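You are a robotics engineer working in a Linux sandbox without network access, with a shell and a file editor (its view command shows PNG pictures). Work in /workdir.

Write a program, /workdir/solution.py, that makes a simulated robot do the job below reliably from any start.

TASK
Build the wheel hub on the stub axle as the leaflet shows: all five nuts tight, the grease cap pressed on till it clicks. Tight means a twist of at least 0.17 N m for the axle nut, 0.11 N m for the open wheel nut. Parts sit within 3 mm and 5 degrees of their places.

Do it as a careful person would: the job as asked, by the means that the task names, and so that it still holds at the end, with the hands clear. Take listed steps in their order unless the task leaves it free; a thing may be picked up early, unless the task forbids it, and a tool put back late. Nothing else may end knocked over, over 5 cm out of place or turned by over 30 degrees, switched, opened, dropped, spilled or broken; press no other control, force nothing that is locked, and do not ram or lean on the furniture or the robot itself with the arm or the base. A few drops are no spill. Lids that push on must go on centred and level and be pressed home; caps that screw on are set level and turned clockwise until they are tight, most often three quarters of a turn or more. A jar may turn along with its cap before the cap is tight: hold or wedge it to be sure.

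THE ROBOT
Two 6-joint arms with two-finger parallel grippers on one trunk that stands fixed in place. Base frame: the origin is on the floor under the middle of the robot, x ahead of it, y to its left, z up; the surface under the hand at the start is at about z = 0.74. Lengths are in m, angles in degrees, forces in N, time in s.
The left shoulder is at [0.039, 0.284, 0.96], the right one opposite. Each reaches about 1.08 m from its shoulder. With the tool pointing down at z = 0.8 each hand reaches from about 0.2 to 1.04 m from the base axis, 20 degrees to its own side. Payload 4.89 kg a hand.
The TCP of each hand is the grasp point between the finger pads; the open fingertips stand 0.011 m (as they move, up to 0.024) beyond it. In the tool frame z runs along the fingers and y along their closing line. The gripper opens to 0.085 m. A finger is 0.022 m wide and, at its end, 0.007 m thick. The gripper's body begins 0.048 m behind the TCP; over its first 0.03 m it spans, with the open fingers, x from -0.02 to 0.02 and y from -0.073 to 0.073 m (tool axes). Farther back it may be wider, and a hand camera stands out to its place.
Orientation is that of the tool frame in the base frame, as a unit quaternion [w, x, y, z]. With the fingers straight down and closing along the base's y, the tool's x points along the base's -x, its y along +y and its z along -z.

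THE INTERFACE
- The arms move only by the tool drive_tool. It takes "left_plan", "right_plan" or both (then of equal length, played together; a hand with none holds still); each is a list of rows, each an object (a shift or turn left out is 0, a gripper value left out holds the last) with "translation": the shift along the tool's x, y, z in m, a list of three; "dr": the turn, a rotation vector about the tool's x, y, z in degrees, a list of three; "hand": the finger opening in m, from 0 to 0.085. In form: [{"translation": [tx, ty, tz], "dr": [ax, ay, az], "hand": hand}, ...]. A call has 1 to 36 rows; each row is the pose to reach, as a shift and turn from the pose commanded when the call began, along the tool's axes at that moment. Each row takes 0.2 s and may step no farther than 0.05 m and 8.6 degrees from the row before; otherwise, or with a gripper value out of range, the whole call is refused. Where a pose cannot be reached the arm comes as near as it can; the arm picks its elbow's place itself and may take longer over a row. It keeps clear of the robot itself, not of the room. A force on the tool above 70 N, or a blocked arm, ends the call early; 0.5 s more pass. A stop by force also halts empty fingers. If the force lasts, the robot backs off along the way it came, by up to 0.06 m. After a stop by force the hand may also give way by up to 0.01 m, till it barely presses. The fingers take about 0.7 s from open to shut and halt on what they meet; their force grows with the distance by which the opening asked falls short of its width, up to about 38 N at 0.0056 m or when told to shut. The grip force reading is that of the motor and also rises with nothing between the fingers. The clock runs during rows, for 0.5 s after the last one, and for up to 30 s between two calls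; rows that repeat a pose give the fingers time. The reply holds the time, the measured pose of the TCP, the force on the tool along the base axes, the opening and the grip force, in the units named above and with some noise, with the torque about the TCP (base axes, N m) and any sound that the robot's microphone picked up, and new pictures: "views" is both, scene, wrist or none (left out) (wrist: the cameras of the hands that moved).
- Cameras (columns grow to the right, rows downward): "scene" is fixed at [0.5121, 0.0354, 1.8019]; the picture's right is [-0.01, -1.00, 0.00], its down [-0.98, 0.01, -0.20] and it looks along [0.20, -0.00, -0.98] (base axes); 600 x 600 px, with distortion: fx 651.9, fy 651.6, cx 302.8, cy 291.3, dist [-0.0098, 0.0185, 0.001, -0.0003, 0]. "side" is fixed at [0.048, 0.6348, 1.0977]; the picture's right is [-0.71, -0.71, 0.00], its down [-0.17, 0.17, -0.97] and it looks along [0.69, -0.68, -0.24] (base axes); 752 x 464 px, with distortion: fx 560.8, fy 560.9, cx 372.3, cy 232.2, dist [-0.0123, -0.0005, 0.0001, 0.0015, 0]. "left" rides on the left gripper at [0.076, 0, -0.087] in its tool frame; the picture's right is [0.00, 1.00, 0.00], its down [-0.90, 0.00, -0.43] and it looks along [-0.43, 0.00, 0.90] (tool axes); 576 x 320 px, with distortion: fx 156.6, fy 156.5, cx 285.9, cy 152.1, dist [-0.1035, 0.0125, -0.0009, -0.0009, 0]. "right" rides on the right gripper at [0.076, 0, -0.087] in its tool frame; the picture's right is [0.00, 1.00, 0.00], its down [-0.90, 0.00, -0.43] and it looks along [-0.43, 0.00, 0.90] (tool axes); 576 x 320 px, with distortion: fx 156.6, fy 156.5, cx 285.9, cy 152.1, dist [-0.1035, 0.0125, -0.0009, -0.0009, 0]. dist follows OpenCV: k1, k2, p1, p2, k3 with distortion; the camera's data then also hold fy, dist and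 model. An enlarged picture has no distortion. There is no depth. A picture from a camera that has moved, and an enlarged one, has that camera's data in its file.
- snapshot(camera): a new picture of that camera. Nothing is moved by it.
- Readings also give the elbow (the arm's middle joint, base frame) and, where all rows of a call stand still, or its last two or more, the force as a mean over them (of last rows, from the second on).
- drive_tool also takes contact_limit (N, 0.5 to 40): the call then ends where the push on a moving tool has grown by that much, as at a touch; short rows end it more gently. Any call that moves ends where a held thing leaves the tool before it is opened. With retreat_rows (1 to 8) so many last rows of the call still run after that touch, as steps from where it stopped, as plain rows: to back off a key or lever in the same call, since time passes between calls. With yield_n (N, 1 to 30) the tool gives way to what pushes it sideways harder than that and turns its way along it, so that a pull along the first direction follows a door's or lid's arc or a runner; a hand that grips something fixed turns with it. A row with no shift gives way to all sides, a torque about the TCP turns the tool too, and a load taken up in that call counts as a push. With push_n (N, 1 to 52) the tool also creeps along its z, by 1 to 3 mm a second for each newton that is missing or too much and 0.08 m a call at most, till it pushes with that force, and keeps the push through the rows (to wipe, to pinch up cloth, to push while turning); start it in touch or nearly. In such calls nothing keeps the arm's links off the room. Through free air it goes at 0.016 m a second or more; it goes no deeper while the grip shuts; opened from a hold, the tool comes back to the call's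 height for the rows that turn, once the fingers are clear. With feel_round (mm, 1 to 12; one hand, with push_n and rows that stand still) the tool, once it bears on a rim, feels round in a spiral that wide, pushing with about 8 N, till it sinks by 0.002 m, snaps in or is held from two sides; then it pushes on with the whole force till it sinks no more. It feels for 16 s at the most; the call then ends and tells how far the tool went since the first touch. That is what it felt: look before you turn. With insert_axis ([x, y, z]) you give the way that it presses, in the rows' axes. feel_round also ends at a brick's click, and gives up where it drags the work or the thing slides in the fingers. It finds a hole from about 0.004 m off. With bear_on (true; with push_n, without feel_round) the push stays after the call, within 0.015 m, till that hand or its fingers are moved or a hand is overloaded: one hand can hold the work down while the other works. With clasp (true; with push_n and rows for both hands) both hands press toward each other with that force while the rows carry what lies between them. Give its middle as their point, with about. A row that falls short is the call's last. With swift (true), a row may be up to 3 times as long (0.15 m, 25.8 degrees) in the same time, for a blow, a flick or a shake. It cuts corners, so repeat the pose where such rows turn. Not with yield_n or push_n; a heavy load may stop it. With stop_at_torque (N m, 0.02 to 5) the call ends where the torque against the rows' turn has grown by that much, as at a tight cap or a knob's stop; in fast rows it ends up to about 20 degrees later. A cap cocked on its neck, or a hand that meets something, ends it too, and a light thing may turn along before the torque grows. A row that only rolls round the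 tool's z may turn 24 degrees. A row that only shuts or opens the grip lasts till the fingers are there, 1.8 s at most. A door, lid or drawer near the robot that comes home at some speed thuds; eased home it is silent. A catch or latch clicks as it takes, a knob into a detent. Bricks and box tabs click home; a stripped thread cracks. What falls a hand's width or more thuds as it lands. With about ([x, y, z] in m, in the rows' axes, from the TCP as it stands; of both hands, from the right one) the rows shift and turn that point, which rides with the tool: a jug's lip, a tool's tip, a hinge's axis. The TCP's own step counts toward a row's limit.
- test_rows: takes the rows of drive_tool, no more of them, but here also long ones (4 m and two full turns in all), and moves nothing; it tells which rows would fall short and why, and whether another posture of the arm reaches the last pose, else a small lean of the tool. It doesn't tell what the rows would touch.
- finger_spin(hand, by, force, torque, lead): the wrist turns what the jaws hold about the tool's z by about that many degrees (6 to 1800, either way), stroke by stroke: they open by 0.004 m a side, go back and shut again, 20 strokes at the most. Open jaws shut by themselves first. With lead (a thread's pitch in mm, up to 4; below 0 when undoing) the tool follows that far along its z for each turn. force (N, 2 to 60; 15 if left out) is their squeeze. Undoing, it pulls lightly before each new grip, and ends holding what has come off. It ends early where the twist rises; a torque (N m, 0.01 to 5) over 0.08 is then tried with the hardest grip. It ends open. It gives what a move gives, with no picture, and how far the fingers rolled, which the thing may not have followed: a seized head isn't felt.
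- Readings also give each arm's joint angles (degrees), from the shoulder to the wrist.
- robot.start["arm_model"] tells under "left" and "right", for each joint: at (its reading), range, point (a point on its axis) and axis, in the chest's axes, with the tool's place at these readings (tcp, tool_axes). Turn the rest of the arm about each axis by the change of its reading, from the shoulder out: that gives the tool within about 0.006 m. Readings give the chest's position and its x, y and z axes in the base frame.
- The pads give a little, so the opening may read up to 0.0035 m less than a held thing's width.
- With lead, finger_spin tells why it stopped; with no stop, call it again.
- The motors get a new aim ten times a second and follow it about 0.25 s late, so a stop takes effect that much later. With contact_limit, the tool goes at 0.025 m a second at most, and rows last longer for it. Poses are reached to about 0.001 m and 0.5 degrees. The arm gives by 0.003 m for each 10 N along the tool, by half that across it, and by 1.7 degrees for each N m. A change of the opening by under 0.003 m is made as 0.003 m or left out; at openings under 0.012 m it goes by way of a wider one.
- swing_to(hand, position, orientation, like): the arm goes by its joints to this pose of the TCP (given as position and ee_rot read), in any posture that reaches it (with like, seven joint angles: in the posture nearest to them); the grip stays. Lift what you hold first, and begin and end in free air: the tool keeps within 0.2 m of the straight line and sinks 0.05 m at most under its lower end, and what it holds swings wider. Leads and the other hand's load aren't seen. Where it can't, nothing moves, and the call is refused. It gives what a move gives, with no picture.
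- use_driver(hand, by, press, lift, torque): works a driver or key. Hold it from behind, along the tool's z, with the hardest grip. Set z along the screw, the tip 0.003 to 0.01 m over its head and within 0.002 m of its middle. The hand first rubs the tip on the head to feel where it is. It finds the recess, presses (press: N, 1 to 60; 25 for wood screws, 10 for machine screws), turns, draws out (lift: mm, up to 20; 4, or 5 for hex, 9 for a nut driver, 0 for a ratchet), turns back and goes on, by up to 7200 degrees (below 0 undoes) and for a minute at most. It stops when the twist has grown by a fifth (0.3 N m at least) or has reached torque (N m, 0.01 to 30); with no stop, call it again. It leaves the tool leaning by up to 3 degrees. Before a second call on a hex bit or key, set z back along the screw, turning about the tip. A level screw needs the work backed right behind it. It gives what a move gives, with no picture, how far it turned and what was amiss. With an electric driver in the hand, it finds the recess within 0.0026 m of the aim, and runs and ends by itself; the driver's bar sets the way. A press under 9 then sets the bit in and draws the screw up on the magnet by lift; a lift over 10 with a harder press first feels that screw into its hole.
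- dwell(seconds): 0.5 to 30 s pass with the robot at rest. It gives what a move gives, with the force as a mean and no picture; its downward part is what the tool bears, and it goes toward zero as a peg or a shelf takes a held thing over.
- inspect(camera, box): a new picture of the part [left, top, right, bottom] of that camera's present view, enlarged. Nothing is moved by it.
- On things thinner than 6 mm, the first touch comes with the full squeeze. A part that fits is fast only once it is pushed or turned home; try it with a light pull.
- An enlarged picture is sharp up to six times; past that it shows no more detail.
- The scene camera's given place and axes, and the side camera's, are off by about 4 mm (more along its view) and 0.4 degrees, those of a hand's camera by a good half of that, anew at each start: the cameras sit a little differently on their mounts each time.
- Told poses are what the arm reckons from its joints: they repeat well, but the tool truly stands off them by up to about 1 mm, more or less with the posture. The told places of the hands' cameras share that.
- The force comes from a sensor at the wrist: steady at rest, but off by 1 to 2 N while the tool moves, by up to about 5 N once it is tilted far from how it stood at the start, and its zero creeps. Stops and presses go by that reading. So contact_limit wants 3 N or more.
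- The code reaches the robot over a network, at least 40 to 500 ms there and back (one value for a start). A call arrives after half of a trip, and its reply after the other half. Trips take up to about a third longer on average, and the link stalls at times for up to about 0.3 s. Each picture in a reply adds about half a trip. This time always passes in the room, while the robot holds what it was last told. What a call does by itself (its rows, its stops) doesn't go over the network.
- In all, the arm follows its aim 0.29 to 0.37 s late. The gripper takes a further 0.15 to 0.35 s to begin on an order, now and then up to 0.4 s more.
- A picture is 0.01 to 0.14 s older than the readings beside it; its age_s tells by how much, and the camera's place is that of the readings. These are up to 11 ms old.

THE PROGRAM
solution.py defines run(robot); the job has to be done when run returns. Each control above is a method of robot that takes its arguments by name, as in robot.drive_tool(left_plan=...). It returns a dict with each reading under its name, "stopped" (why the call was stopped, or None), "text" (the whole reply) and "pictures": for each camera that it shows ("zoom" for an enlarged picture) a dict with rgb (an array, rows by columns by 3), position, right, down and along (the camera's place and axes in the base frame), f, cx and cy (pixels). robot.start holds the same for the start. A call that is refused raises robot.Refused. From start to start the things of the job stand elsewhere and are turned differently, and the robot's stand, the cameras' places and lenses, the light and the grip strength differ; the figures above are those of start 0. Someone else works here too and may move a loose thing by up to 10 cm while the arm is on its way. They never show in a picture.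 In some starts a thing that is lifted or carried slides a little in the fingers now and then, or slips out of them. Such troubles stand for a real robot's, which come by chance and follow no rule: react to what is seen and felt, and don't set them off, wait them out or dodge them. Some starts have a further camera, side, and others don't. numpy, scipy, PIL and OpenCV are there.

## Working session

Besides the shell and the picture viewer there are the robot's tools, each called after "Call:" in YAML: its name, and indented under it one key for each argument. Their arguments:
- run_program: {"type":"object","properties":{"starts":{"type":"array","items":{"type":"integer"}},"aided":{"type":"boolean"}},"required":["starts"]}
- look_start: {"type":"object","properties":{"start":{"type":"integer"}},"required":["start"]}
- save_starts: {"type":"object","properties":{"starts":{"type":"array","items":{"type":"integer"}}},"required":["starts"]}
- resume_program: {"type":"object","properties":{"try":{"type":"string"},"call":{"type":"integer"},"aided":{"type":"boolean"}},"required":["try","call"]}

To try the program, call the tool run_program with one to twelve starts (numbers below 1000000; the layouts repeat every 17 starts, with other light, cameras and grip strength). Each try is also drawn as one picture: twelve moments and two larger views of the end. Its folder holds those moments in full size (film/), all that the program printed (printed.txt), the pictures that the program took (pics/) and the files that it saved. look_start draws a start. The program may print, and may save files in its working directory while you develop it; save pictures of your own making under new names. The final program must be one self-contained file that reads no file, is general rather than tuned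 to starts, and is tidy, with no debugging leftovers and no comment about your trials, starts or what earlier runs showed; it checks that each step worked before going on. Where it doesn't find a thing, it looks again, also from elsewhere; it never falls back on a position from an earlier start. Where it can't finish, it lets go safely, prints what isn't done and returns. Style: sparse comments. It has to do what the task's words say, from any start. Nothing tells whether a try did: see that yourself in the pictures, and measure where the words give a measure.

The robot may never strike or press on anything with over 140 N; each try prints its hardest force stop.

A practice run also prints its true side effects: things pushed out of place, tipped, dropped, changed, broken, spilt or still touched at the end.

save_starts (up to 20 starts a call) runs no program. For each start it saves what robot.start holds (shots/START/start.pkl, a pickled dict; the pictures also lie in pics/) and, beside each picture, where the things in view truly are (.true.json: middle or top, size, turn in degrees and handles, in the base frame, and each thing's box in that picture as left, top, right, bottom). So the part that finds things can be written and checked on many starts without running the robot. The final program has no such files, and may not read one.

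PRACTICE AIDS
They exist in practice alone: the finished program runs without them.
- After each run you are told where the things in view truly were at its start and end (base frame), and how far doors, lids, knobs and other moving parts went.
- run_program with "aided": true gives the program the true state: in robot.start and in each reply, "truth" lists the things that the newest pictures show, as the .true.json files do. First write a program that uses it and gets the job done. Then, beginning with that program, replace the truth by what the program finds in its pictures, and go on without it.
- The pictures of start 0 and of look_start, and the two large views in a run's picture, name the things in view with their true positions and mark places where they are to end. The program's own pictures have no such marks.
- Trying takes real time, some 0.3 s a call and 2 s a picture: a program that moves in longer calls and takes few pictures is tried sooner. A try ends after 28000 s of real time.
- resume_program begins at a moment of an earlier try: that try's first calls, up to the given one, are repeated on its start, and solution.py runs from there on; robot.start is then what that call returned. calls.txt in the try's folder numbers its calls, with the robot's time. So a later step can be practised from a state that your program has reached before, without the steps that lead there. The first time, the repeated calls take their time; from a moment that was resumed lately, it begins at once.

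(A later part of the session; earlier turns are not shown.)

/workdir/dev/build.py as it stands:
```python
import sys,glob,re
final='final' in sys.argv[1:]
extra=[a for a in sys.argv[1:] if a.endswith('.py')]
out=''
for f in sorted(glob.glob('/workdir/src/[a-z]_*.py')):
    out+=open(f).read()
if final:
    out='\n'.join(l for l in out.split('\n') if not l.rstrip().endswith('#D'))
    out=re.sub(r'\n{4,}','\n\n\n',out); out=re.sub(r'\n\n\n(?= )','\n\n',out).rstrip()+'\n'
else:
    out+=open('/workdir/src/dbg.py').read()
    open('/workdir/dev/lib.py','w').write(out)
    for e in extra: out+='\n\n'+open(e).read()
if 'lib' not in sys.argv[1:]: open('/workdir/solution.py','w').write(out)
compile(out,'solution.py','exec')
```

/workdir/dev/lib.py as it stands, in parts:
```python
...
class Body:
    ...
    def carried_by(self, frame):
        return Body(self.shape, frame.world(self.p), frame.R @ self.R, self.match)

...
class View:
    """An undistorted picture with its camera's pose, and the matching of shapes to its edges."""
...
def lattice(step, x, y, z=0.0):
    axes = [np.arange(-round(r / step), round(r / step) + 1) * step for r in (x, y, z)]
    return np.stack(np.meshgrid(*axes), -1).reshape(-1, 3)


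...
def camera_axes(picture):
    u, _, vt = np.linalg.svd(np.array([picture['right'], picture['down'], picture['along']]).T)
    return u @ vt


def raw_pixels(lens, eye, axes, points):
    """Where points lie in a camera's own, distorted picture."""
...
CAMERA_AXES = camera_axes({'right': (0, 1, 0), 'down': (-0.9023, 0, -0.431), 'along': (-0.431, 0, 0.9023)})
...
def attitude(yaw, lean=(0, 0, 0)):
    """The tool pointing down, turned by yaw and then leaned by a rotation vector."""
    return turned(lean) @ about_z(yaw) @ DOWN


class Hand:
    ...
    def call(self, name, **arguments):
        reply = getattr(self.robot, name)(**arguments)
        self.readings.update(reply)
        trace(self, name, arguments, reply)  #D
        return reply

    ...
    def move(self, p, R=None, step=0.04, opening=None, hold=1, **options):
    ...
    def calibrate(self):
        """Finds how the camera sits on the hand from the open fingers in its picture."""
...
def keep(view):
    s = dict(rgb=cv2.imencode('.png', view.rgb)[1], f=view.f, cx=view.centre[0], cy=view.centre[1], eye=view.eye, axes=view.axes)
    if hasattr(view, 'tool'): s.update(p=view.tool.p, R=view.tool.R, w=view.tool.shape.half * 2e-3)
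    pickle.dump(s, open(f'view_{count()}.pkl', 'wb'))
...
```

View /tmp/a.png

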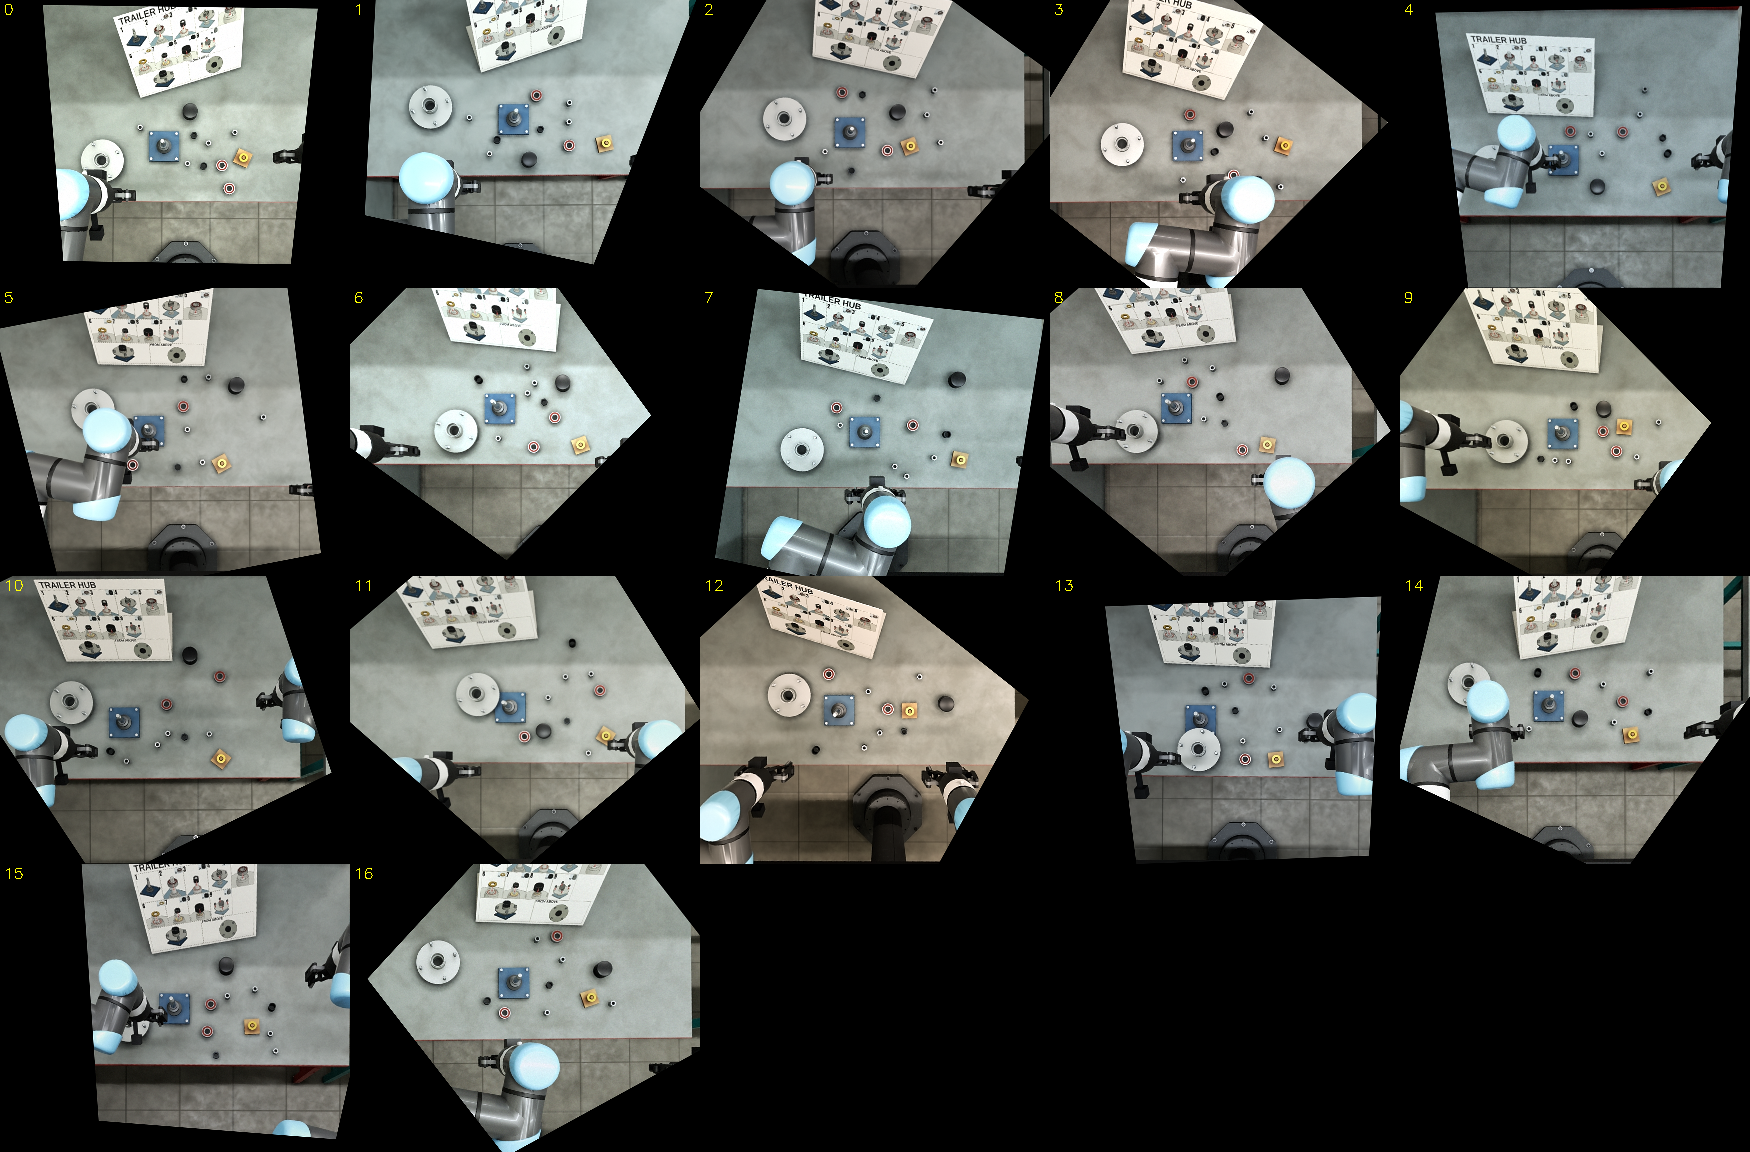

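```bash
cd /workdir; cat > dev/x6.py <<'EOF'
def tile_boxes(lens, pixels, zoom=3):
    size = np.array(lens['rgb'].shape[1::-1], float)
    pixels = pixels[((pixels > 0) & (pixels < size)).all(1)]
    span, low, high = size / zoom, pixels.min(0), pixels.max(0)
    counts = np.maximum(1, np.ceil((high - low - span) / (0.78 * span)) + 1).astype(int)
    low = np.minimum(low, size - span)
    lefts, tops = (np.linspace(low[i], max(low[i], high[i] - span[i]), counts[i]) for i in (0, 1))
    corners = [np.array([u, v]) for u in lefts for v in tops]
    return [[int(v) for v in np.r_[c, c + span]] for c in corners if (np.abs(pixels - c - span / 2) < 0.4 * span).all(1).any()]

def run(robot):
    rd = dict(robot.start); L, Rr = Hand(robot, rd, 'left'), Hand(robot, rd, 'right')
    print(L.tool, Rr.tool)
    L.calibrate(); Rr.calibrate()
    Rr.move([0.32, -0.55, 1.0], attitude(0)); L.move([0.32, 0.55, 1.0], attitude(0))
    lens = robot.start['pictures']['scene']
    region = lattice(0.025, 0.35, 0.5) + (0.78, 0.05, 0.74)
    px = raw_pixels(lens, np.array(lens['position']), camera_axes(lens), region)
    truth = {}
    for box in [[0, 0, *lens['rgb'].shape[1::-1]]] + tile_boxes(lens, px):
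        r = L.call('inspect', camera='scene', box=box); p = r['pictures']['zoom']
        keep(View(p, np.array(p['position']), camera_axes(p)))
        for t in r.get('truth', []): truth[(t['name'], tuple(t['centre']))] = t
    L.move([0.7, 0.05, 0.98], attitude(0))
    camera = L.mount.carried_by(L.tool)
    region = lattice(0.025, 0.15, 0.25) + (0.78, 0.05, 0.74)
    for box in tile_boxes(L.lens, raw_pixels(L.lens, camera.p, camera.R, region)):
        r = L.call('inspect', camera='left', box=box); p = r['pictures']['zoom']
        tool = L.tool; tool.R = camera_axes(p) @ CAMERA_AXES.T; c = L.mount.carried_by(tool)
        v = View(p, c.p, c.R); v.tool = tool; keep(v)
        for t in r.get('truth', []): truth[(t['name'], tuple(t['centre']))] = t
    pickle.dump(list(truth.values()), open('truth.pkl', 'wb'))
EOF
python3 dev/build.py dev/x6.py
```

```text
(no output)
```

Call:
run_program:
  starts: [17,18,19,20,21,22,23,24,25,26,27,28]
  aided: true

```text
start 17: the program ran to its end; ended at 15 s after 26 calls; force stops 0; side effects: none; picture: runs/012_start17/film.png
truly, at the start (base frame, m): sealed bearing middle [0.645, -0.131, 0.747], turned -77.0 degrees; sealed bearing middle [0.553, -0.16, 0.747], turned 85.0 degrees; spacer tube middle [0.641, -0.058, 0.751], turned 158.0 degrees; wheel hub middle [0.659, 0.341, 0.766], turned -17.0 degrees; thrust washer middle [0.675, -0.215, 0.759], turned -114.0 degrees; axle nut middle [0.764, -0.02, 0.747], turned -126.0 degrees; grease cap middle [0.857, -0.003, 0.756], turned 91.0 degrees; open wheel nut middle [0.732, -0.076, 0.749], turned 72.0 degrees; open wheel nut middle [0.793, 0.194, 0.749], turned -164.0 degrees; open wheel nut middle [0.651, 0.006, 0.749], turned -173.0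 degrees; open wheel nut middle [0.774, -0.18, 0.749], turned 67.0 degrees; washer peg middle [0.675, -0.215, 0.751], turned -114.0 degrees
truly, at the end (base frame, m): sealed bearing middle [0.645, -0.131, 0.747], turned -77.0 degrees; sealed bearing middle [0.553, -0.16, 0.747], turned 85.0 degrees; spacer tube middle [0.641, -0.058, 0.751], turned 158.0 degrees; wheel hub middle [0.659, 0.341, 0.766], turned -17.0 degrees; thrust washer middle [0.675, -0.215, 0.759], turned -114.0 degrees; axle nut middle [0.764, -0.02, 0.747], turned -126.0 degrees; grease cap middle [0.857, -0.003, 0.756], turned 91.0 degrees; open wheel nut middle [0.732, -0.076, 0.749], turned 72.0 degrees; open wheel nut middle [0.793, 0.194, 0.749], turned -164.0 degrees; open wheel nut middle [0.651, 0.006, 0.749], turned -173.0 degrees; open wheel nut middle [0.774, -0.18, 0.749], turned 67.0 degrees; washer peg middle [0.675, -0.215, 0.751], turned -114.0 degrees; leaflet middle [1.069, 0.023, 0.873], turned -73.0 degrees
<tool [ 612.9  200.7 1060.9] yaw -179.7 lean [0.1 0.1] m 0.00> <tool [ 557.8 -244.4 1114.8] yaw 179.9 lean [-0.  -0.1] m 0.00>
    mount left [-0.74 -2.62  3.33] [-0.02  0.03  0.02] 0.9913793103448276
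    mount right [ 4.49  3.17 -3.43] [-0.09 -0.02  0.04] 1.0
[3] 3.5 R drive_ n12   [ 320.  -549.8 1000.2] yaw -0.1 [-0.  -0.1] F [ 0.4  0.2 -0.1] T [-0.01  0.05  0.01] w 85.3 g 0.1 
[4] 6.8 L drive_ n13   [319.3 549.6 999.7] yaw -0.1 [ 0.1 -0. ] F [ 0.6 -0.1  0.1] T [0.03 0.07 0.  ] w 85.3 g 0.0 
[22] 14.4 L drive_ n17   [700.3  50.3 980.4] yaw -0.1 [0.1 0.1] F [0.3 0.1 0.2] T [-0.02  0.05 -0.03] w 85.3 g 0.0

start 18: the program ran to its end; ended at 28 s after 26 calls; force stops 0; side effects: none; picture: runs/012_start18/film.png
truly, at the start (base frame, m): sealed bearing middle [0.912, 0.01, 0.747], turned 24.0 degrees; sealed bearing middle [0.714, -0.118, 0.747], turned -31.0 degrees; spacer tube middle [0.738, 0.166, 0.751], turned -47.0 degrees; wheel hub middle [0.866, 0.425, 0.766], turned 151.0 degrees; thrust washer middle [0.721, -0.26, 0.759], turned -78.0 degrees; axle nut middle [0.78, -0.006, 0.747], turned 125.0 degrees; grease cap middle [0.659, 0.041, 0.756], turned -9.0 degrees; open wheel nut middle [0.826, 0.275, 0.749], turned -155.0 degrees; open wheel nut middle [0.683, 0.196, 0.749], turned -5.0 degrees; open wheel nut middle [0.881, -0.118, 0.749], turned 7.0 degrees; open wheel nut middle [0.806, -0.116, 0.749], turned -9.0 degrees; washer peg middle [0.721, -0.26, 0.751], turned -78.0 degrees
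truly, at the end (base frame, m): sealed bearing middle [0.912, 0.01, 0.747], turned 24.0 degrees; sealed bearing middle [0.714, -0.118, 0.747], turned -31.0 degrees; spacer tube middle [0.738, 0.166, 0.751], turned -47.0 degrees; wheel hub middle [0.866, 0.425, 0.766], turned 151.0 degrees; thrust washer middle [0.721, -0.26, 0.759], turned -78.0 degrees; axle nut middle [0.78, -0.006, 0.747], turned 125.0 degrees; grease cap middle [0.659, 0.041, 0.756], turned -9.0 degrees; open wheel nut middle [0.826, 0.275, 0.749], turned -155.0 degrees; open wheel nut middle [0.683, 0.196, 0.749], turned -5.0 degrees; open wheel nut middle [0.881, -0.118, 0.749], turned 7.0 degrees; open wheel nut middle [0.806, -0.116, 0.749], turned -9.0 degrees; washer peg middle [0.721, -0.26, 0.751], turned -78.0 degrees
<tool [ 665.9  283.6 1078.4] yaw -180.0 lean [0.1 0.1] m 0.00> <tool [ 539.4 -152.5 1052.6] yaw 180.0 lean [ 0. -0.] m 0.00>
    mount left [-2.32  0.69  0.08] [-0.12  0.05  0.1 ] 0.9396551724137931
    mount right [-0.7   0.36  0.91] [ 0.01  0.05 -0.04] 0.9913793103448276
[3] 5.0 R drive_ n13   [ 319.9 -549.5  999.6] yaw 0.0 [ 0.1 -0.1] F [ 0.5  0.6 -0.3] T [-0.08  0.07 -0.01] w 85.3 g 0.0 
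[4] 8.7 L drive_ n13   [320.5 549.7 999.4] yaw 0.0 [0.  0.1] F [ 0.5 -0.8  0.1] T [ 0.13  0.08 -0.01] w 85.3 g 0.1 
[22] 25.6 L drive_ n17   [699.8  50.3 979.9] yaw 0.0 [0.2 0.1] F [ 0.1 -0.3  0.2] T [ 0.05  0.02 -0.02] w 85.3 g 0.0

start 19: the program ran to its end; ended at 16 s after 26 calls; force stops 0; side effects: none; picture: runs/012_start19/film.png
truly, at the start (base frame, m): sealed bearing middle [0.928, 0.181, 0.747], turned -179.0 degrees; sealed bearing middle [0.698, 0.003, 0.747], turned -154.0 degrees; spacer tube middle [0.619, 0.144, 0.751], turned 158.0 degrees; wheel hub middle [0.821, 0.406, 0.766], turned -109.0 degrees; thrust washer middle [0.716, -0.088, 0.759], turned -70.0 degrees; axle nut middle [0.921, 0.1, 0.747], turned -87.0 degrees; grease cap middle [0.848, -0.037, 0.756], turned -107.0 degrees; open wheel nut middle [0.694, 0.249, 0.749], turned 129.0 degrees; open wheel nut middle [0.936, -0.184, 0.749], turned -29.0 degrees; open wheel nut middle [0.729, -0.206, 0.749], turned -121.0 degrees; open wheel nut middle [0.838, -0.152, 0.749], turned 177.0 degrees; washer peg middle [0.716, -0.088, 0.751], turned -70.0 degrees
truly, at the end (base frame, m): sealed bearing middle [0.928, 0.181, 0.747], turned -179.0 degrees; sealed bearing middle [0.698, 0.003, 0.747], turned -154.0 degrees; spacer tube middle [0.619, 0.144, 0.751], turned 158.0 degrees; wheel hub middle [0.821, 0.406, 0.766], turned -109.0 degrees; thrust washer middle [0.716, -0.088, 0.759], turned -70.0 degrees; axle nut middle [0.921, 0.1, 0.747], turned -87.0 degrees; grease cap middle [0.848, -0.037, 0.756], turned -107.0 degrees; open wheel nut middle [0.694, 0.249, 0.749], turned 129.0 degrees; open wheel nut middle [0.936, -0.184, 0.749], turned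 -29.0 degrees; open wheel nut middle [0.729, -0.206, 0.749], turned -121.0 degrees; open wheel nut middle [0.838, -0.152, 0.749], turned 177.0 degrees; washer peg middle [0.716, -0.088, 0.751], turned -70.0 degrees; leaflet middle [1.124, 0.073, 0.873], turned -102.0 degrees
<tool [ 575.8  218.8 1082.4] yaw 179.9 lean [ 0. -0.] m 0.00> <tool [ 585.  -280.5 1106.1] yaw 180.0 lean [ 0. -0.] m 0.00>
    mount left [ 0.9  -1.96 -4.11] [ 0.02 -0.01  0.01] 1.0
    mount right [ 0.06  0.84 -4.5 ] [-0.01  0.02  0.02] 0.9827586206896551
[3] 3.5 R drive_ n11   [ 319.6 -549.8 1000.3] yaw -0.0 [ 0. -0.] F [ 0.3  0.2 -0.6] T [0.   0.04 0.01] w 85.3 g 0.1 
[4] 6.7 L drive_ n12   [319.7 550.  999.5] yaw -0.2 [-0.1 -0.1] F [-0.1 -1.9 -0.2] T [ 0.3  -0.02  0.01] w 85.3 g 0.0 
[22] 14.7 L drive_ n17   [700.7  50.1 979.4] yaw -0.2 [ 0. -0.] F [-0.2 -0.1 -0.3] T [ 0.03 -0.04  0.01] w 85.3 g 0.1

start 20: the program ran to its end; ended at 15 s after 22 calls; force stops 0; side effects: none; picture: runs/012_start20/film.png
truly, at the start (base frame, m): sealed bearing middle [0.843, 0.19, 0.747], turned -146.0 degrees; sealed bearing middle [0.601, 0.021, 0.747], turned -19.0 degrees; spacer tube middle [0.695, 0.095, 0.751], turned -20.0 degrees; wheel hub middle [0.724, 0.459, 0.766], turned 153.0 degrees; thrust washer middle [0.716, -0.181, 0.759], turned -109.0 degrees; axle nut middle [0.585, -0.08, 0.747], turned -141.0 degrees; grease cap middle [0.781, 0.054, 0.756], turned -54.0 degrees; open wheel nut middle [0.554, -0.162, 0.749], turned 158.0 degrees; open wheel nut middle [0.584, 0.222, 0.749], turned -111.0 degrees; open wheel nut middle [0.85, -0.049, 0.749], turned -67.0 degrees; open wheel nut middle [0.747, -0.107, 0.749], turned 170.0 degrees; washer peg middle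 [0.716, -0.181, 0.751], turned -109.0 degrees; leaflet middle [1.051, 0.23, 0.873], turned -106.0 degrees
truly, at the end (base frame, m): sealed bearing middle [0.843, 0.19, 0.747], turned -146.0 degrees; sealed bearing middle [0.601, 0.021, 0.747], turned -19.0 degrees; spacer tube middle [0.695, 0.095, 0.751], turned -20.0 degrees; wheel hub middle [0.724, 0.459, 0.766], turned 153.0 degrees; thrust washer middle [0.716, -0.181, 0.759], turned -109.0 degrees; axle nut middle [0.585, -0.08, 0.747], turned -141.0 degrees; grease cap middle [0.781, 0.054, 0.756], turned -54.0 degrees; open wheel nut middle [0.554, -0.162, 0.749], turned 158.0 degrees; open wheel nut middle [0.584, 0.222, 0.749], turned -111.0 degrees; open wheel nut middle [0.85, -0.049, 0.749], turned -67.0 degrees; open wheel nut middle [0.747, -0.107, 0.749], turned 170.0 degrees; washer peg middle [0.716, -0.181, 0.751], turned -109.0 degrees; leaflet middle [1.051, 0.23, 0.873], turned -106.0 degrees
<tool [ 679.2  328.5 1029.5] yaw 180.0 lean [ 0.1 -0.1] m 0.00> <tool [ 580.3 -169.2 1123.9] yaw 180.0 lean [ 0. -0.] m 0.00>
    mount left [-1.51  0.08 -0.46] [-0.02  0.03  0.06] 1.0
    mount right [ 0.27  1.27 -1.34] [-0.1   0.06  0.08] 1.0
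[3] 3.8 R drive_ n13   [ 319.9 -549.5 1000.1] yaw 0.0 [ 0.1 -0. ] F [0.2 0.5 0. ] T [-0.1   0.04  0.  ] w 85.1 g 0.1 
[4] 6.9 L drive_ n12   [319.2 550.2 999.4] yaw -0.0 [ 0.1 -0.1] F [-1.   0.1 -0.2] T [ 0.   -0.14 -0.01] w 85.1 g 0.1 
[18] 13.8 L drive_ n17   [699.8  49.9 980.1] yaw -0.0 [ 0.  -0.1] F [-0.9  0.2  0. ] T [-0.04 -0.12  0.  ] w 85.1 g 0.0

start 21: the program ran to its end; ended at 24 s after 26 calls; force stops 0; side effects: none; picture: runs/012_start21/film.png
truly, at the start (base frame, m): sealed bearing middle [0.784, 0.072, 0.747], turned 154.0 degrees; sealed bearing middle [0.782, -0.135, 0.747], turned 26.0 degrees; spacer tube middle [0.696, -0.314, 0.751], turned 90.0 degrees; wheel hub middle [0.641, 0.377, 0.766], turned -52.0 degrees; thrust washer middle [0.565, -0.291, 0.759], turned -68.0 degrees; axle nut middle [0.76, -0.295, 0.747], turned -22.0 degrees; grease cap middle [0.562, -0.035, 0.756], turned 156.0 degrees; open wheel nut middle [0.849, -0.203, 0.749], turned 78.0 degrees; open wheel nut middle [0.694, -0.053, 0.749], turned -48.0 degrees; open wheel nut middle [0.771, -0.008, 0.749], turned -51.0 degrees; open wheel nut middle [0.949, -0.223, 0.749], turned -37.0 degrees; washer peg middle [0.565, -0.291, 0.751], turned -68.0 degrees
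truly, at the end (base frame, m): sealed bearing middle [0.784, 0.072, 0.747], turned 154.0 degrees; sealed bearing middle [0.782, -0.135, 0.747], turned 26.0 degrees; spacer tube middle [0.696, -0.314, 0.751], turned 90.0 degrees; wheel hub middle [0.641, 0.377, 0.766], turned -52.0 degrees; thrust washer middle [0.565, -0.291, 0.759], turned -68.0 degrees; axle nut middle [0.76, -0.295, 0.747], turned -22.0 degrees; grease cap middle [0.562, -0.035, 0.756], turned 156.0 degrees; open wheel nut middle [0.849, -0.203, 0.749], turned 78.0 degrees; open wheel nut middle [0.694, -0.053, 0.749], turned -48.0 degrees; open wheel nut middle [0.771, -0.008, 0.749], turned -51.0 degrees; open wheel nut middle [0.949, -0.223, 0.749], turned -37.0 degrees; leaflet middle [0.948, 0.188, 0.873], turned -92.0 degrees; washer peg middle [0.565, -0.291, 0.751], turned -68.0 degrees
<tool [ 539.2  153.9 1083.5] yaw 180.0 lean [ 0. -0.] m 0.00> <tool [ 586.6 -431.7 1038.4] yaw 180.0 lean [ 0. -0.] m 0.00>
    mount left [-1.55 -0.2  -0.09] [ 0.17  0.03 -0.21] 1.0
    mount right [-2.38  0.14 -0.21] [-0.02  0.01 -0.05] 1.0
[3] 3.9 R drive_ n9   [ 319.9 -549.3  999.5] yaw -0.0 [ 0.  -0.1] F [ 0.1 -0.8  0.1] T [ 0.12  0.01 -0.01] w 85.1 g 0.1 
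[4] 7.5 L drive_ n13   [319.5 549.9 999.4] yaw 0.0 [-0.1 -0. ] F [ 0.  -0.1  0. ] T [0.02 0.   0.01] w 85.1 g 0.0 
[22] 21.6 L drive_ n17   [699.6  49.5 979.9] yaw 0.0 [ 0. -0.] F [-0.3  0.3  0.3] T [-0.05 -0.05  0.01] w 85.1 g 0.0

start 22: the program ran to its end; ended at 15 s after 22 calls; force stops 0; side effects: none; picture: runs/012_start22/film.png
truly, at the start (base frame, m): sealed bearing middle [0.816, 0.014, 0.747], turned 54.0 degrees; sealed bearing middle [0.586, 0.214, 0.747], turned -115.0 degrees; spacer tube middle [0.576, 0.037, 0.751], turned -177.0 degrees; wheel hub middle [0.8, 0.366, 0.766], turned 125.0 degrees; thrust washer middle [0.591, -0.136, 0.759], turned -62.0 degrees; axle nut middle [0.924, 0.01, 0.747], turned -130.0 degrees; grease cap middle [0.894, -0.193, 0.756], turned -36.0 degrees; open wheel nut middle [0.723, -0.001, 0.749], turned 23.0 degrees; open wheel nut middle [0.596, -0.06, 0.749], turned 6.0 degrees; open wheel nut middle [0.928, -0.085, 0.749], turned 162.0 degrees; open wheel nut middle [0.771, -0.299, 0.749], turned -147.0 degrees; washer peg middle [0.591, -0.136, 0.751], turned -62.0 degrees
truly, at the end (base frame, m): sealed bearing middle [0.816, 0.014, 0.747], turned 54.0 degrees; sealed bearing middle [0.586, 0.214, 0.747], turned -115.0 degrees; spacer tube middle [0.576, 0.037, 0.751], turned -177.0 degrees; wheel hub middle [0.8, 0.366, 0.766], turned 125.0 degrees; thrust washer middle [0.591, -0.136, 0.759], turned -62.0 degrees; axle nut middle [0.924, 0.01, 0.747], turned -130.0 degrees; grease cap middle [0.894, -0.193, 0.756], turned -36.0 degrees; open wheel nut middle [0.723, -0.001, 0.749], turned 23.0 degrees; open wheel nut middle [0.596, -0.06, 0.749], turned 6.0 degrees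; open wheel nut middle [0.928, -0.085, 0.749], turned 162.0 degrees; open wheel nut middle [0.771, -0.299, 0.749], turned -147.0 degrees; washer peg middle [0.591, -0.136, 0.751], turned -62.0 degrees; leaflet middle [1.077, 0.138, 0.873], turned -91.0 degrees
<tool [ 573.9  243.7 1052. ] yaw 180.0 lean [ 0. -0.] m 0.00> <tool [ 707.6 -306.6 1028.8] yaw 180.0 lean [ 0. -0.] m 0.00>
    mount left [-2.18  0.09  2.09] [-0.15  0.02  0.17] 0.9913793103448276
    mount right [-1.14  2.89  1.29] [ 0.05  0.03 -0.05] 1.0
[3] 3.9 R drive_ n13   [ 320.1 -549.3 1000.3] yaw 0.0 [ 0.  -0.1] F [0.6 1.  0.1] T [-0.13  0.09  0.01] w 85.3 g 0.0 
[4] 7.1 L drive_ n12   [319.8 549.6 999.8] yaw 0.0 [-0.1 -0. ] F [ 0.3 -0.4  0.1] T [0.05 0.04 0.  ] w 85.3 g 0.1 
[18] 14.1 L drive_ n17   [700.1  49.9 979.8] yaw 0.0 [0.  0.1] F [-0.9  0.1  0.1] T [-0.04 -0.13  0.  ] w 85.3 g 0.0

start 23: the program ran to its end; ended at 18 s after 26 calls; force stops 0; side effects: none; picture: runs/012_start23/film.png
truly, at the start (base frame, m): sealed bearing middle [0.668, 0.014, 0.747], turned 1.0 degrees; sealed bearing middle [0.785, -0.069, 0.747], turned -174.0 degrees; spacer tube middle [0.935, 0.234, 0.751], turned -112.0 degrees; wheel hub middle [0.728, 0.318, 0.766], turned -158.0 degrees; thrust washer middle [0.676, -0.171, 0.759], turned -70.0 degrees; axle nut middle [0.847, -0.026, 0.747], turned -108.0 degrees; grease cap middle [0.919, -0.1, 0.756], turned 97.0 degrees; open wheel nut middle [0.985, 0.041, 0.749], turned 129.0 degrees; open wheel nut middle [0.88, 0.038, 0.749], turned -22.0 degrees; open wheel nut middle [0.92, 0.011, 0.749], turned 15.0 degrees; open wheel nut middle [0.701, 0.153, 0.749], turned -168.0 degrees; washer peg middle [0.676, -0.171, 0.751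], turned -70.0 degrees
truly, at the end (base frame, m): sealed bearing middle [0.668, 0.014, 0.747], turned 1.0 degrees; sealed bearing middle [0.785, -0.069, 0.747], turned -174.0 degrees; spacer tube middle [0.935, 0.234, 0.751], turned -112.0 degrees; wheel hub middle [0.728, 0.318, 0.766], turned -158.0 degrees; thrust washer middle [0.676, -0.171, 0.759], turned -70.0 degrees; axle nut middle [0.847, -0.026, 0.747], turned -108.0 degrees; grease cap middle [0.919, -0.1, 0.756], turned 97.0 degrees; open wheel nut middle [0.985, 0.041, 0.749], turned 129.0 degrees; open wheel nut middle [0.88, 0.038, 0.749], turned -22.0 degrees; open wheel nut middle [0.92, 0.011, 0.749], turned 15.0 degrees; open wheel nut middle [0.701, 0.153, 0.749], turned -168.0 degrees; washer peg middle [0.676, -0.171, 0.751], turned -70.0 degrees
<tool [ 498.1  256.1 1129.6] yaw 180.0 lean [ 0. -0.] m 0.00> <tool [ 638.2 -299.6 1099.8] yaw 180.0 lean [ 0. -0.] m 0.00>
    mount left [ 0.84  1.47 -2.01] [-0.04  0.01  0.03] 1.0
    mount right [-1.11 -0.9   0.06] [ 0.14  0.01 -0.13] 0.9913793103448276
[3] 3.9 R drive_ n12   [ 319.7 -549.8 1000.6] yaw -0.0 [ 0. -0.] F [0.  0.4 0.2] T [-0.05  0.01  0.  ] w 85.1 g 0.0 
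[4] 7.0 L drive_ n11   [ 319.8  549.2 1000.7] yaw 0.0 [-0.1 -0. ] F [ 0.4 -0.3  0.1] T [ 0.04  0.05 -0.01] w 85.1 g 0.2 
[22] 17.1 L drive_ n17   [699.6  49.8 978.9] yaw 0.0 [0.1 0.1] F [-0.6 -0.1  0.2] T [ 0.03 -0.08 -0.01] w 85.1 g 0.0

start 24: the program ran to its end; ended at 18 s after 26 calls; force stops 0; side effects: none; picture: runs/012_start24/film.png
truly, at the start (base frame, m): sealed bearing middle [0.815, 0.211, 0.747], turned 76.0 degrees; sealed bearing middle [0.748, -0.088, 0.747], turned 128.0 degrees; spacer tube middle [0.712, -0.222, 0.751], turned 111.0 degrees; wheel hub middle [0.65, 0.344, 0.766], turned 88.0 degrees; thrust washer middle [0.613, -0.275, 0.759], turned -101.0 degrees; axle nut middle [0.854, 0.052, 0.747], turned -109.0 degrees; grease cap middle [0.926, -0.259, 0.756], turned 87.0 degrees; open wheel nut middle [0.747, 0.196, 0.749], turned 72.0 degrees; open wheel nut middle [0.548, -0.065, 0.749], turned 148.0 degrees; open wheel nut middle [0.587, -0.018, 0.749], turned 59.0 degrees; open wheel nut middle [0.621, -0.171, 0.749], turned 29.0 degrees; washer peg middle [0.613, -0.275, 0.751], turned -101.0 degrees
truly, at the end (base frame, m): sealed bearing middle [0.815, 0.211, 0.747], turned 76.0 degrees; sealed bearing middle [0.748, -0.088, 0.747], turned 128.0 degrees; spacer tube middle [0.712, -0.222, 0.751], turned 111.0 degrees; wheel hub middle [0.65, 0.344, 0.766], turned 88.0 degrees; thrust washer middle [0.613, -0.275, 0.759], turned -101.0 degrees; axle nut middle [0.854, 0.052, 0.747], turned -109.0 degrees; grease cap middle [0.926, -0.259, 0.756], turned 87.0 degrees; open wheel nut middle [0.747, 0.196, 0.749], turned 72.0 degrees; open wheel nut middle [0.548, -0.065, 0.749], turned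 148.0 degrees; open wheel nut middle [0.587, -0.018, 0.749], turned 59.0 degrees; open wheel nut middle [0.621, -0.171, 0.749], turned 29.0 degrees; leaflet middle [1.05, 0.125, 0.873], turned -103.0 degrees; washer peg middle [0.613, -0.275, 0.751], turned -101.0 degrees
<tool [ 539.9  152.8 1030. ] yaw 180.0 lean [ 0.  -0.1] m 0.00> <tool [ 492.4 -267.6 1106.7] yaw 179.9 lean [ 0. -0.] m 0.00>
    mount left [-3.13  0.22  1.24] [-0.04  0.03  0.01] 1.0
    mount right [1.16 0.25 1.  ] [ 0.04  0.05 -0.07] 1.0
[3] 3.4 R drive_ n10   [ 320.  -549.4  999.8] yaw -0.1 [ 0.1 -0. ] F [ 0.2  0.7 -0.8] T [-0.1   0.03  0.  ] w 85.1 g 0.0 
[4] 6.8 L drive_ n13   [ 319.4  549.4 1000. ] yaw 0.0 [ 0.  -0.1] F [0.  0.4 0.1] T [-0.06 -0.01  0.01] w 85.1 g 0.1 
[22] 16.7 L drive_ n17   [699.9  50.1 978.9] yaw 0.0 [ 0.1 -0.1] F [0.3 0.3 0.1] T [-0.03  0.03 -0.01] w 85.1 g 0.0

start 25: the program ran to its end; ended at 18 s after 26 calls; force stops 0; side effects: none; picture: runs/012_start25/film.png
truly, at the start (base frame, m): sealed bearing middle [0.653, -0.013, 0.747], turned 37.0 degrees; sealed bearing middle [0.923, 0.186, 0.747], turned 43.0 degrees; spacer tube middle [0.864, 0.075, 0.751], turned 177.0 degrees; wheel hub middle [0.725, 0.403, 0.766], turned -78.0 degrees; thrust washer middle [0.673, -0.112, 0.759], turned -99.0 degrees; axle nut middle [0.761, 0.058, 0.747], turned 5.0 degrees; grease cap middle [0.945, -0.17, 0.756], turned 33.0 degrees; open wheel nut middle [1.008, 0.214, 0.749], turned 87.0 degrees; open wheel nut middle [0.775, 0.139, 0.749], turned -130.0 degrees; open wheel nut middle [0.927, 0.313, 0.749], turned 153.0 degrees; open wheel nut middle [0.977, 0.105, 0.749], turned 46.0 degrees; washer peg middle [0.673, -0.112, 0.751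], turned -99.0 degrees
truly, at the end (base frame, m): sealed bearing middle [0.653, -0.013, 0.747], turned 37.0 degrees; sealed bearing middle [0.923, 0.186, 0.747], turned 43.0 degrees; spacer tube middle [0.864, 0.075, 0.751], turned 177.0 degrees; wheel hub middle [0.725, 0.403, 0.766], turned -78.0 degrees; thrust washer middle [0.673, -0.112, 0.759], turned -99.0 degrees; axle nut middle [0.761, 0.058, 0.747], turned 5.0 degrees; grease cap middle [0.945, -0.17, 0.756], turned 33.0 degrees; open wheel nut middle [1.008, 0.214, 0.749], turned 87.0 degrees; open wheel nut middle [0.775, 0.139, 0.749], turned -130.0 degrees; open wheel nut middle [0.927, 0.313, 0.749], turned 153.0 degrees; open wheel nut middle [0.977, 0.105, 0.749], turned 46.0 degrees; washer peg middle [0.673, -0.112, 0.751], turned -99.0 degrees
<tool [ 498.9  255.8 1073.4] yaw -179.9 lean [ 0. -0.] m 0.00> <tool [ 540.3 -148.7 1084. ] yaw 180.0 lean [0.  0.1] m 0.00>
    mount left [ 2.46 -1.94 -2.99] [ 0.06  0.02 -0.07] 1.0
    mount right [ 0.9  -1.27  2.05] [0.03 0.02 0.03] 0.9827586206896551
[3] 4.2 R drive_ n13   [ 320.  -549.2  999.7] yaw 0.0 [ 0.1 -0. ] F [ 0.4  0.8 -0.2] T [-0.12  0.07  0.01] w 85.1 g 0.1 
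[4] 7.0 L drive_ n10   [ 320.2  549.4 1000.3] yaw 0.1 [ 0. -0.] F [-0.1 -0.2 -0.1] T [ 0.03 -0.03  0.01] w 85.1 g 0.0 
[22] 17.1 L drive_ n17   [698.7  49.8 979.6] yaw 0.1 [0.1 0. ] F [-0.3  0.4  0.2] T [-0.05 -0.05  0.  ] w 85.1 g 0.0

start 26: the program ran to its end; ended at 18 s after 22 calls; force stops 0; side effects: none; picture: runs/012_start26/film.png
truly, at the start (base frame, m): sealed bearing middle [0.651, -0.113, 0.747], turned -54.0 degrees; sealed bearing middle [0.729, -0.059, 0.747], turned -85.0 degrees; spacer tube middle [0.828, 0.056, 0.751], turned -89.0 degrees; wheel hub middle [0.685, 0.317, 0.766], turned 175.0 degrees; thrust washer middle [0.748, -0.144, 0.759], turned -94.0 degrees; axle nut middle [0.62, 0.187, 0.747], turned 118.0 degrees; grease cap middle [0.815, -0.063, 0.756], turned 174.0 degrees; open wheel nut middle [0.61, 0.075, 0.749], turned -161.0 degrees; open wheel nut middle [0.613, 0.128, 0.749], turned -143.0 degrees; open wheel nut middle [0.764, -0.278, 0.749], turned 92.0 degrees; open wheel nut middle [0.628, -0.193, 0.749], turned -43.0 degrees; washer peg middle [0.748, -0.144, 0.751], turned -94.0 degrees
truly, at the end (base frame, m): sealed bearing middle [0.651, -0.113, 0.747], turned -54.0 degrees; sealed bearing middle [0.729, -0.059, 0.747], turned -85.0 degrees; spacer tube middle [0.828, 0.056, 0.751], turned -89.0 degrees; wheel hub middle [0.685, 0.317, 0.766], turned 175.0 degrees; thrust washer middle [0.748, -0.144, 0.759], turned -94.0 degrees; axle nut middle [0.62, 0.187, 0.747], turned 118.0 degrees; grease cap middle [0.815, -0.063, 0.756], turned 174.0 degrees; open wheel nut middle [0.61, 0.075, 0.749], turned -161.0 degrees; open wheel nut middle [0.613, 0.128, 0.749], turned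 -143.0 degrees; open wheel nut middle [0.764, -0.278, 0.749], turned 92.0 degrees; open wheel nut middle [0.628, -0.193, 0.749], turned -43.0 degrees; washer peg middle [0.748, -0.144, 0.751], turned -94.0 degrees; leaflet middle [1.077, 0.16, 0.873], turned -95.0 degrees
<tool [ 510.3  232.3 1137.3] yaw 180.0 lean [ 0. -0.] m 0.00> <tool [ 588.  -303.2 1123.3] yaw 180.0 lean [ 0. -0.] m 0.00>
    mount left [-0.38  0.16  2.24] [-0.02  0.06  0.01] 0.9482758620689655
    mount right [-0.83 -0.47  1.05] [-0.08  0.03  0.02] 0.9741379310344828
[3] 3.9 R drive_ n11   [ 320.  -550.1 1000.3] yaw 0.0 [ 0. -0.] F [-0.3  0.3  0.1] T [-0.07 -0.03 -0.03] w 85.1 g 0.0 
[4] 7.0 L drive_ n11   [320.  549.7 999.5] yaw -0.0 [ 0.  -0.1] F [ 0.4 -0.3  0.1] T [0.04 0.04 0.01] w 85.1 g 0.1 
[18] 16.3 L drive_ n17   [699.5  50.5 979.9] yaw 0.0 [ 0. -0.] F [ 0.  -0.4  0. ] T [0.05 0.02 0.  ] w 85.1 g 0.0

start 27: the program ran to its end; ended at 25 s after 26 calls; force stops 0; side effects: none; picture: runs/012_start27/film.png
truly, at the start (base frame, m): sealed bearing middle [0.899, -0.13, 0.747], turned 52.0 degrees; sealed bearing middle [0.791, 0.081, 0.747], turned -62.0 degrees; spacer tube middle [0.606, 0.304, 0.751], turned -5.0 degrees; wheel hub middle [0.796, 0.452, 0.766], turned -175.0 degrees; thrust washer middle [0.573, -0.133, 0.759], turned -128.0 degrees; axle nut middle [0.662, 0.011, 0.747], turned -158.0 degrees; grease cap middle [0.981, -0.013, 0.756], turned 20.0 degrees; open wheel nut middle [0.566, 0.239, 0.749], turned 55.0 degrees; open wheel nut middle [0.63, 0.117, 0.749], turned -103.0 degrees; open wheel nut middle [0.674, 0.076, 0.749], turned -21.0 degrees; open wheel nut middle [0.671, -0.087, 0.749], turned 63.0 degrees; washer peg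 middle [0.573, -0.133, 0.751], turned -128.0 degrees
truly, at the end (base frame, m): sealed bearing middle [0.899, -0.13, 0.747], turned 52.0 degrees; sealed bearing middle [0.791, 0.081, 0.747], turned -62.0 degrees; spacer tube middle [0.606, 0.304, 0.751], turned -5.0 degrees; wheel hub middle [0.796, 0.452, 0.766], turned -175.0 degrees; thrust washer middle [0.573, -0.133, 0.759], turned -128.0 degrees; axle nut middle [0.662, 0.011, 0.747], turned -158.0 degrees; grease cap middle [0.981, -0.013, 0.756], turned 20.0 degrees; open wheel nut middle [0.566, 0.239, 0.749], turned 55.0 degrees; open wheel nut middle [0.63, 0.117, 0.749], turned -103.0 degrees; open wheel nut middle [0.674, 0.076, 0.749], turned -21.0 degrees; open wheel nut middle [0.671, -0.087, 0.749], turned 63.0 degrees; washer peg middle [0.573, -0.133, 0.751], turned -128.0 degrees; leaflet middle [1.061, 0.267, 0.873], turned -90.0 degrees
<tool [ 624.4  349.3 1121.2] yaw 180.0 lean [-0.1  0.1] m 0.00> <tool [ 643.6 -297.9 1067.6] yaw -179.9 lean [ 0. -0.] m 0.00>
    mount left [-0.26 -0.89 -2.06] [ 0.04  0.04 -0.05] 1.0
    mount right [-3.02  1.54  3.16] [-0.05  0.04  0.07] 0.9396551724137931
[3] 4.5 R drive_ n12   [ 319.9 -549.1  999. ] yaw 0.1 [ 0.  -0.1] F [1.2 0.5 0.2] T [-0.07  0.18 -0.02] w 85.2 g 0.1 
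[4] 7.6 L drive_ n11   [319.5 549.5 999.7] yaw 0.0 [-0.2 -0.1] F [0.4 0.2 0.4] T [ 0.    0.07 -0.01] w 85.2 g 0.0 
[22] 22.3 L drive_ n17   [699.8  50.7 978.9] yaw 0.0 [0.  0.2] F [-0.1  0.4 -0.1] T [-0.03 -0.01  0.01] w 85.2 g 0.1

start 28: the program ran to its end; ended at 17 s after 26 calls; force stops 0; side effects: none; picture: runs/012_start28/film.png
truly, at the start (base frame, m): sealed bearing middle [0.838, -0.256, 0.747], turned 176.0 degrees; sealed bearing middle [0.654, 0.043, 0.747], turned -109.0 degrees; spacer tube middle [1.025, -0.146, 0.751], turned 54.0 degrees; wheel hub middle [0.817, 0.223, 0.766], turned 65.0 degrees; thrust washer middle [0.657, -0.28, 0.759], turned -122.0 degrees; axle nut middle [0.717, -0.126, 0.747], turned 104.0 degrees; grease cap middle [0.676, -0.033, 0.756], turned 88.0 degrees; open wheel nut middle [0.808, -0.051, 0.749], turned -108.0 degrees; open wheel nut middle [0.89, -0.12, 0.749], turned 41.0 degrees; open wheel nut middle [0.901, -0.221, 0.749], turned 12.0 degrees; open wheel nut middle [0.589, -0.211, 0.749], turned -97.0 degrees; washer peg middle [0.657, -0.28, 0.751], turned -122.0 degrees
truly, at the end (base frame, m): sealed bearing middle [0.838, -0.256, 0.747], turned 176.0 degrees; sealed bearing middle [0.654, 0.043, 0.747], turned -109.0 degrees; spacer tube middle [1.025, -0.146, 0.751], turned 54.0 degrees; wheel hub middle [0.817, 0.223, 0.766], turned 65.0 degrees; thrust washer middle [0.657, -0.28, 0.759], turned -122.0 degrees; axle nut middle [0.717, -0.126, 0.747], turned 104.0 degrees; grease cap middle [0.676, -0.033, 0.756], turned 88.0 degrees; open wheel nut middle [0.808, -0.051, 0.749], turned -108.0 degrees; open wheel nut middle [0.89, -0.12, 0.749], turned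 41.0 degrees; open wheel nut middle [0.901, -0.221, 0.749], turned 12.0 degrees; open wheel nut middle [0.589, -0.211, 0.749], turned -97.0 degrees; washer peg middle [0.657, -0.28, 0.751], turned -122.0 degrees
<tool [ 553.9   85.1 1059. ] yaw 180.0 lean [ 0. -0.] m 0.00> <tool [ 656.3 -379.6 1055.1] yaw 180.0 lean [-0.1 -0. ] m 0.00>
    mount left [-4.35 -2.25  1.72] [-0.04  0.05  0.01] 0.9224137931034483
    mount right [ 1.95 -2.03 -3.44] [ 0.01 -0.04  0.01] 0.9827586206896551
[3] 3.5 R drive_ n11   [ 320.6 -549.9 1000. ] yaw 0.0 [-0.1 -0.1] F [ 0.3 -0.1  0.4] T [ 0.04  0.05 -0.01] w 85.1 g 0.1 
[4] 7.3 L drive_ n15   [319.2 550.  999.8] yaw 0.0 [-0.1 -0. ] F [ 0.7 -0.7  0.5] T [0.1  0.12 0.  ] w 85.1 g 0.2 
[22] 16.1 L drive_ n17   [699.7  49.9 979.5] yaw -0.0 [0.  0.1] F [0.5 0.3 0.1] T [-0.05  0.1   0.  ] w 85.1 g 0.2
```

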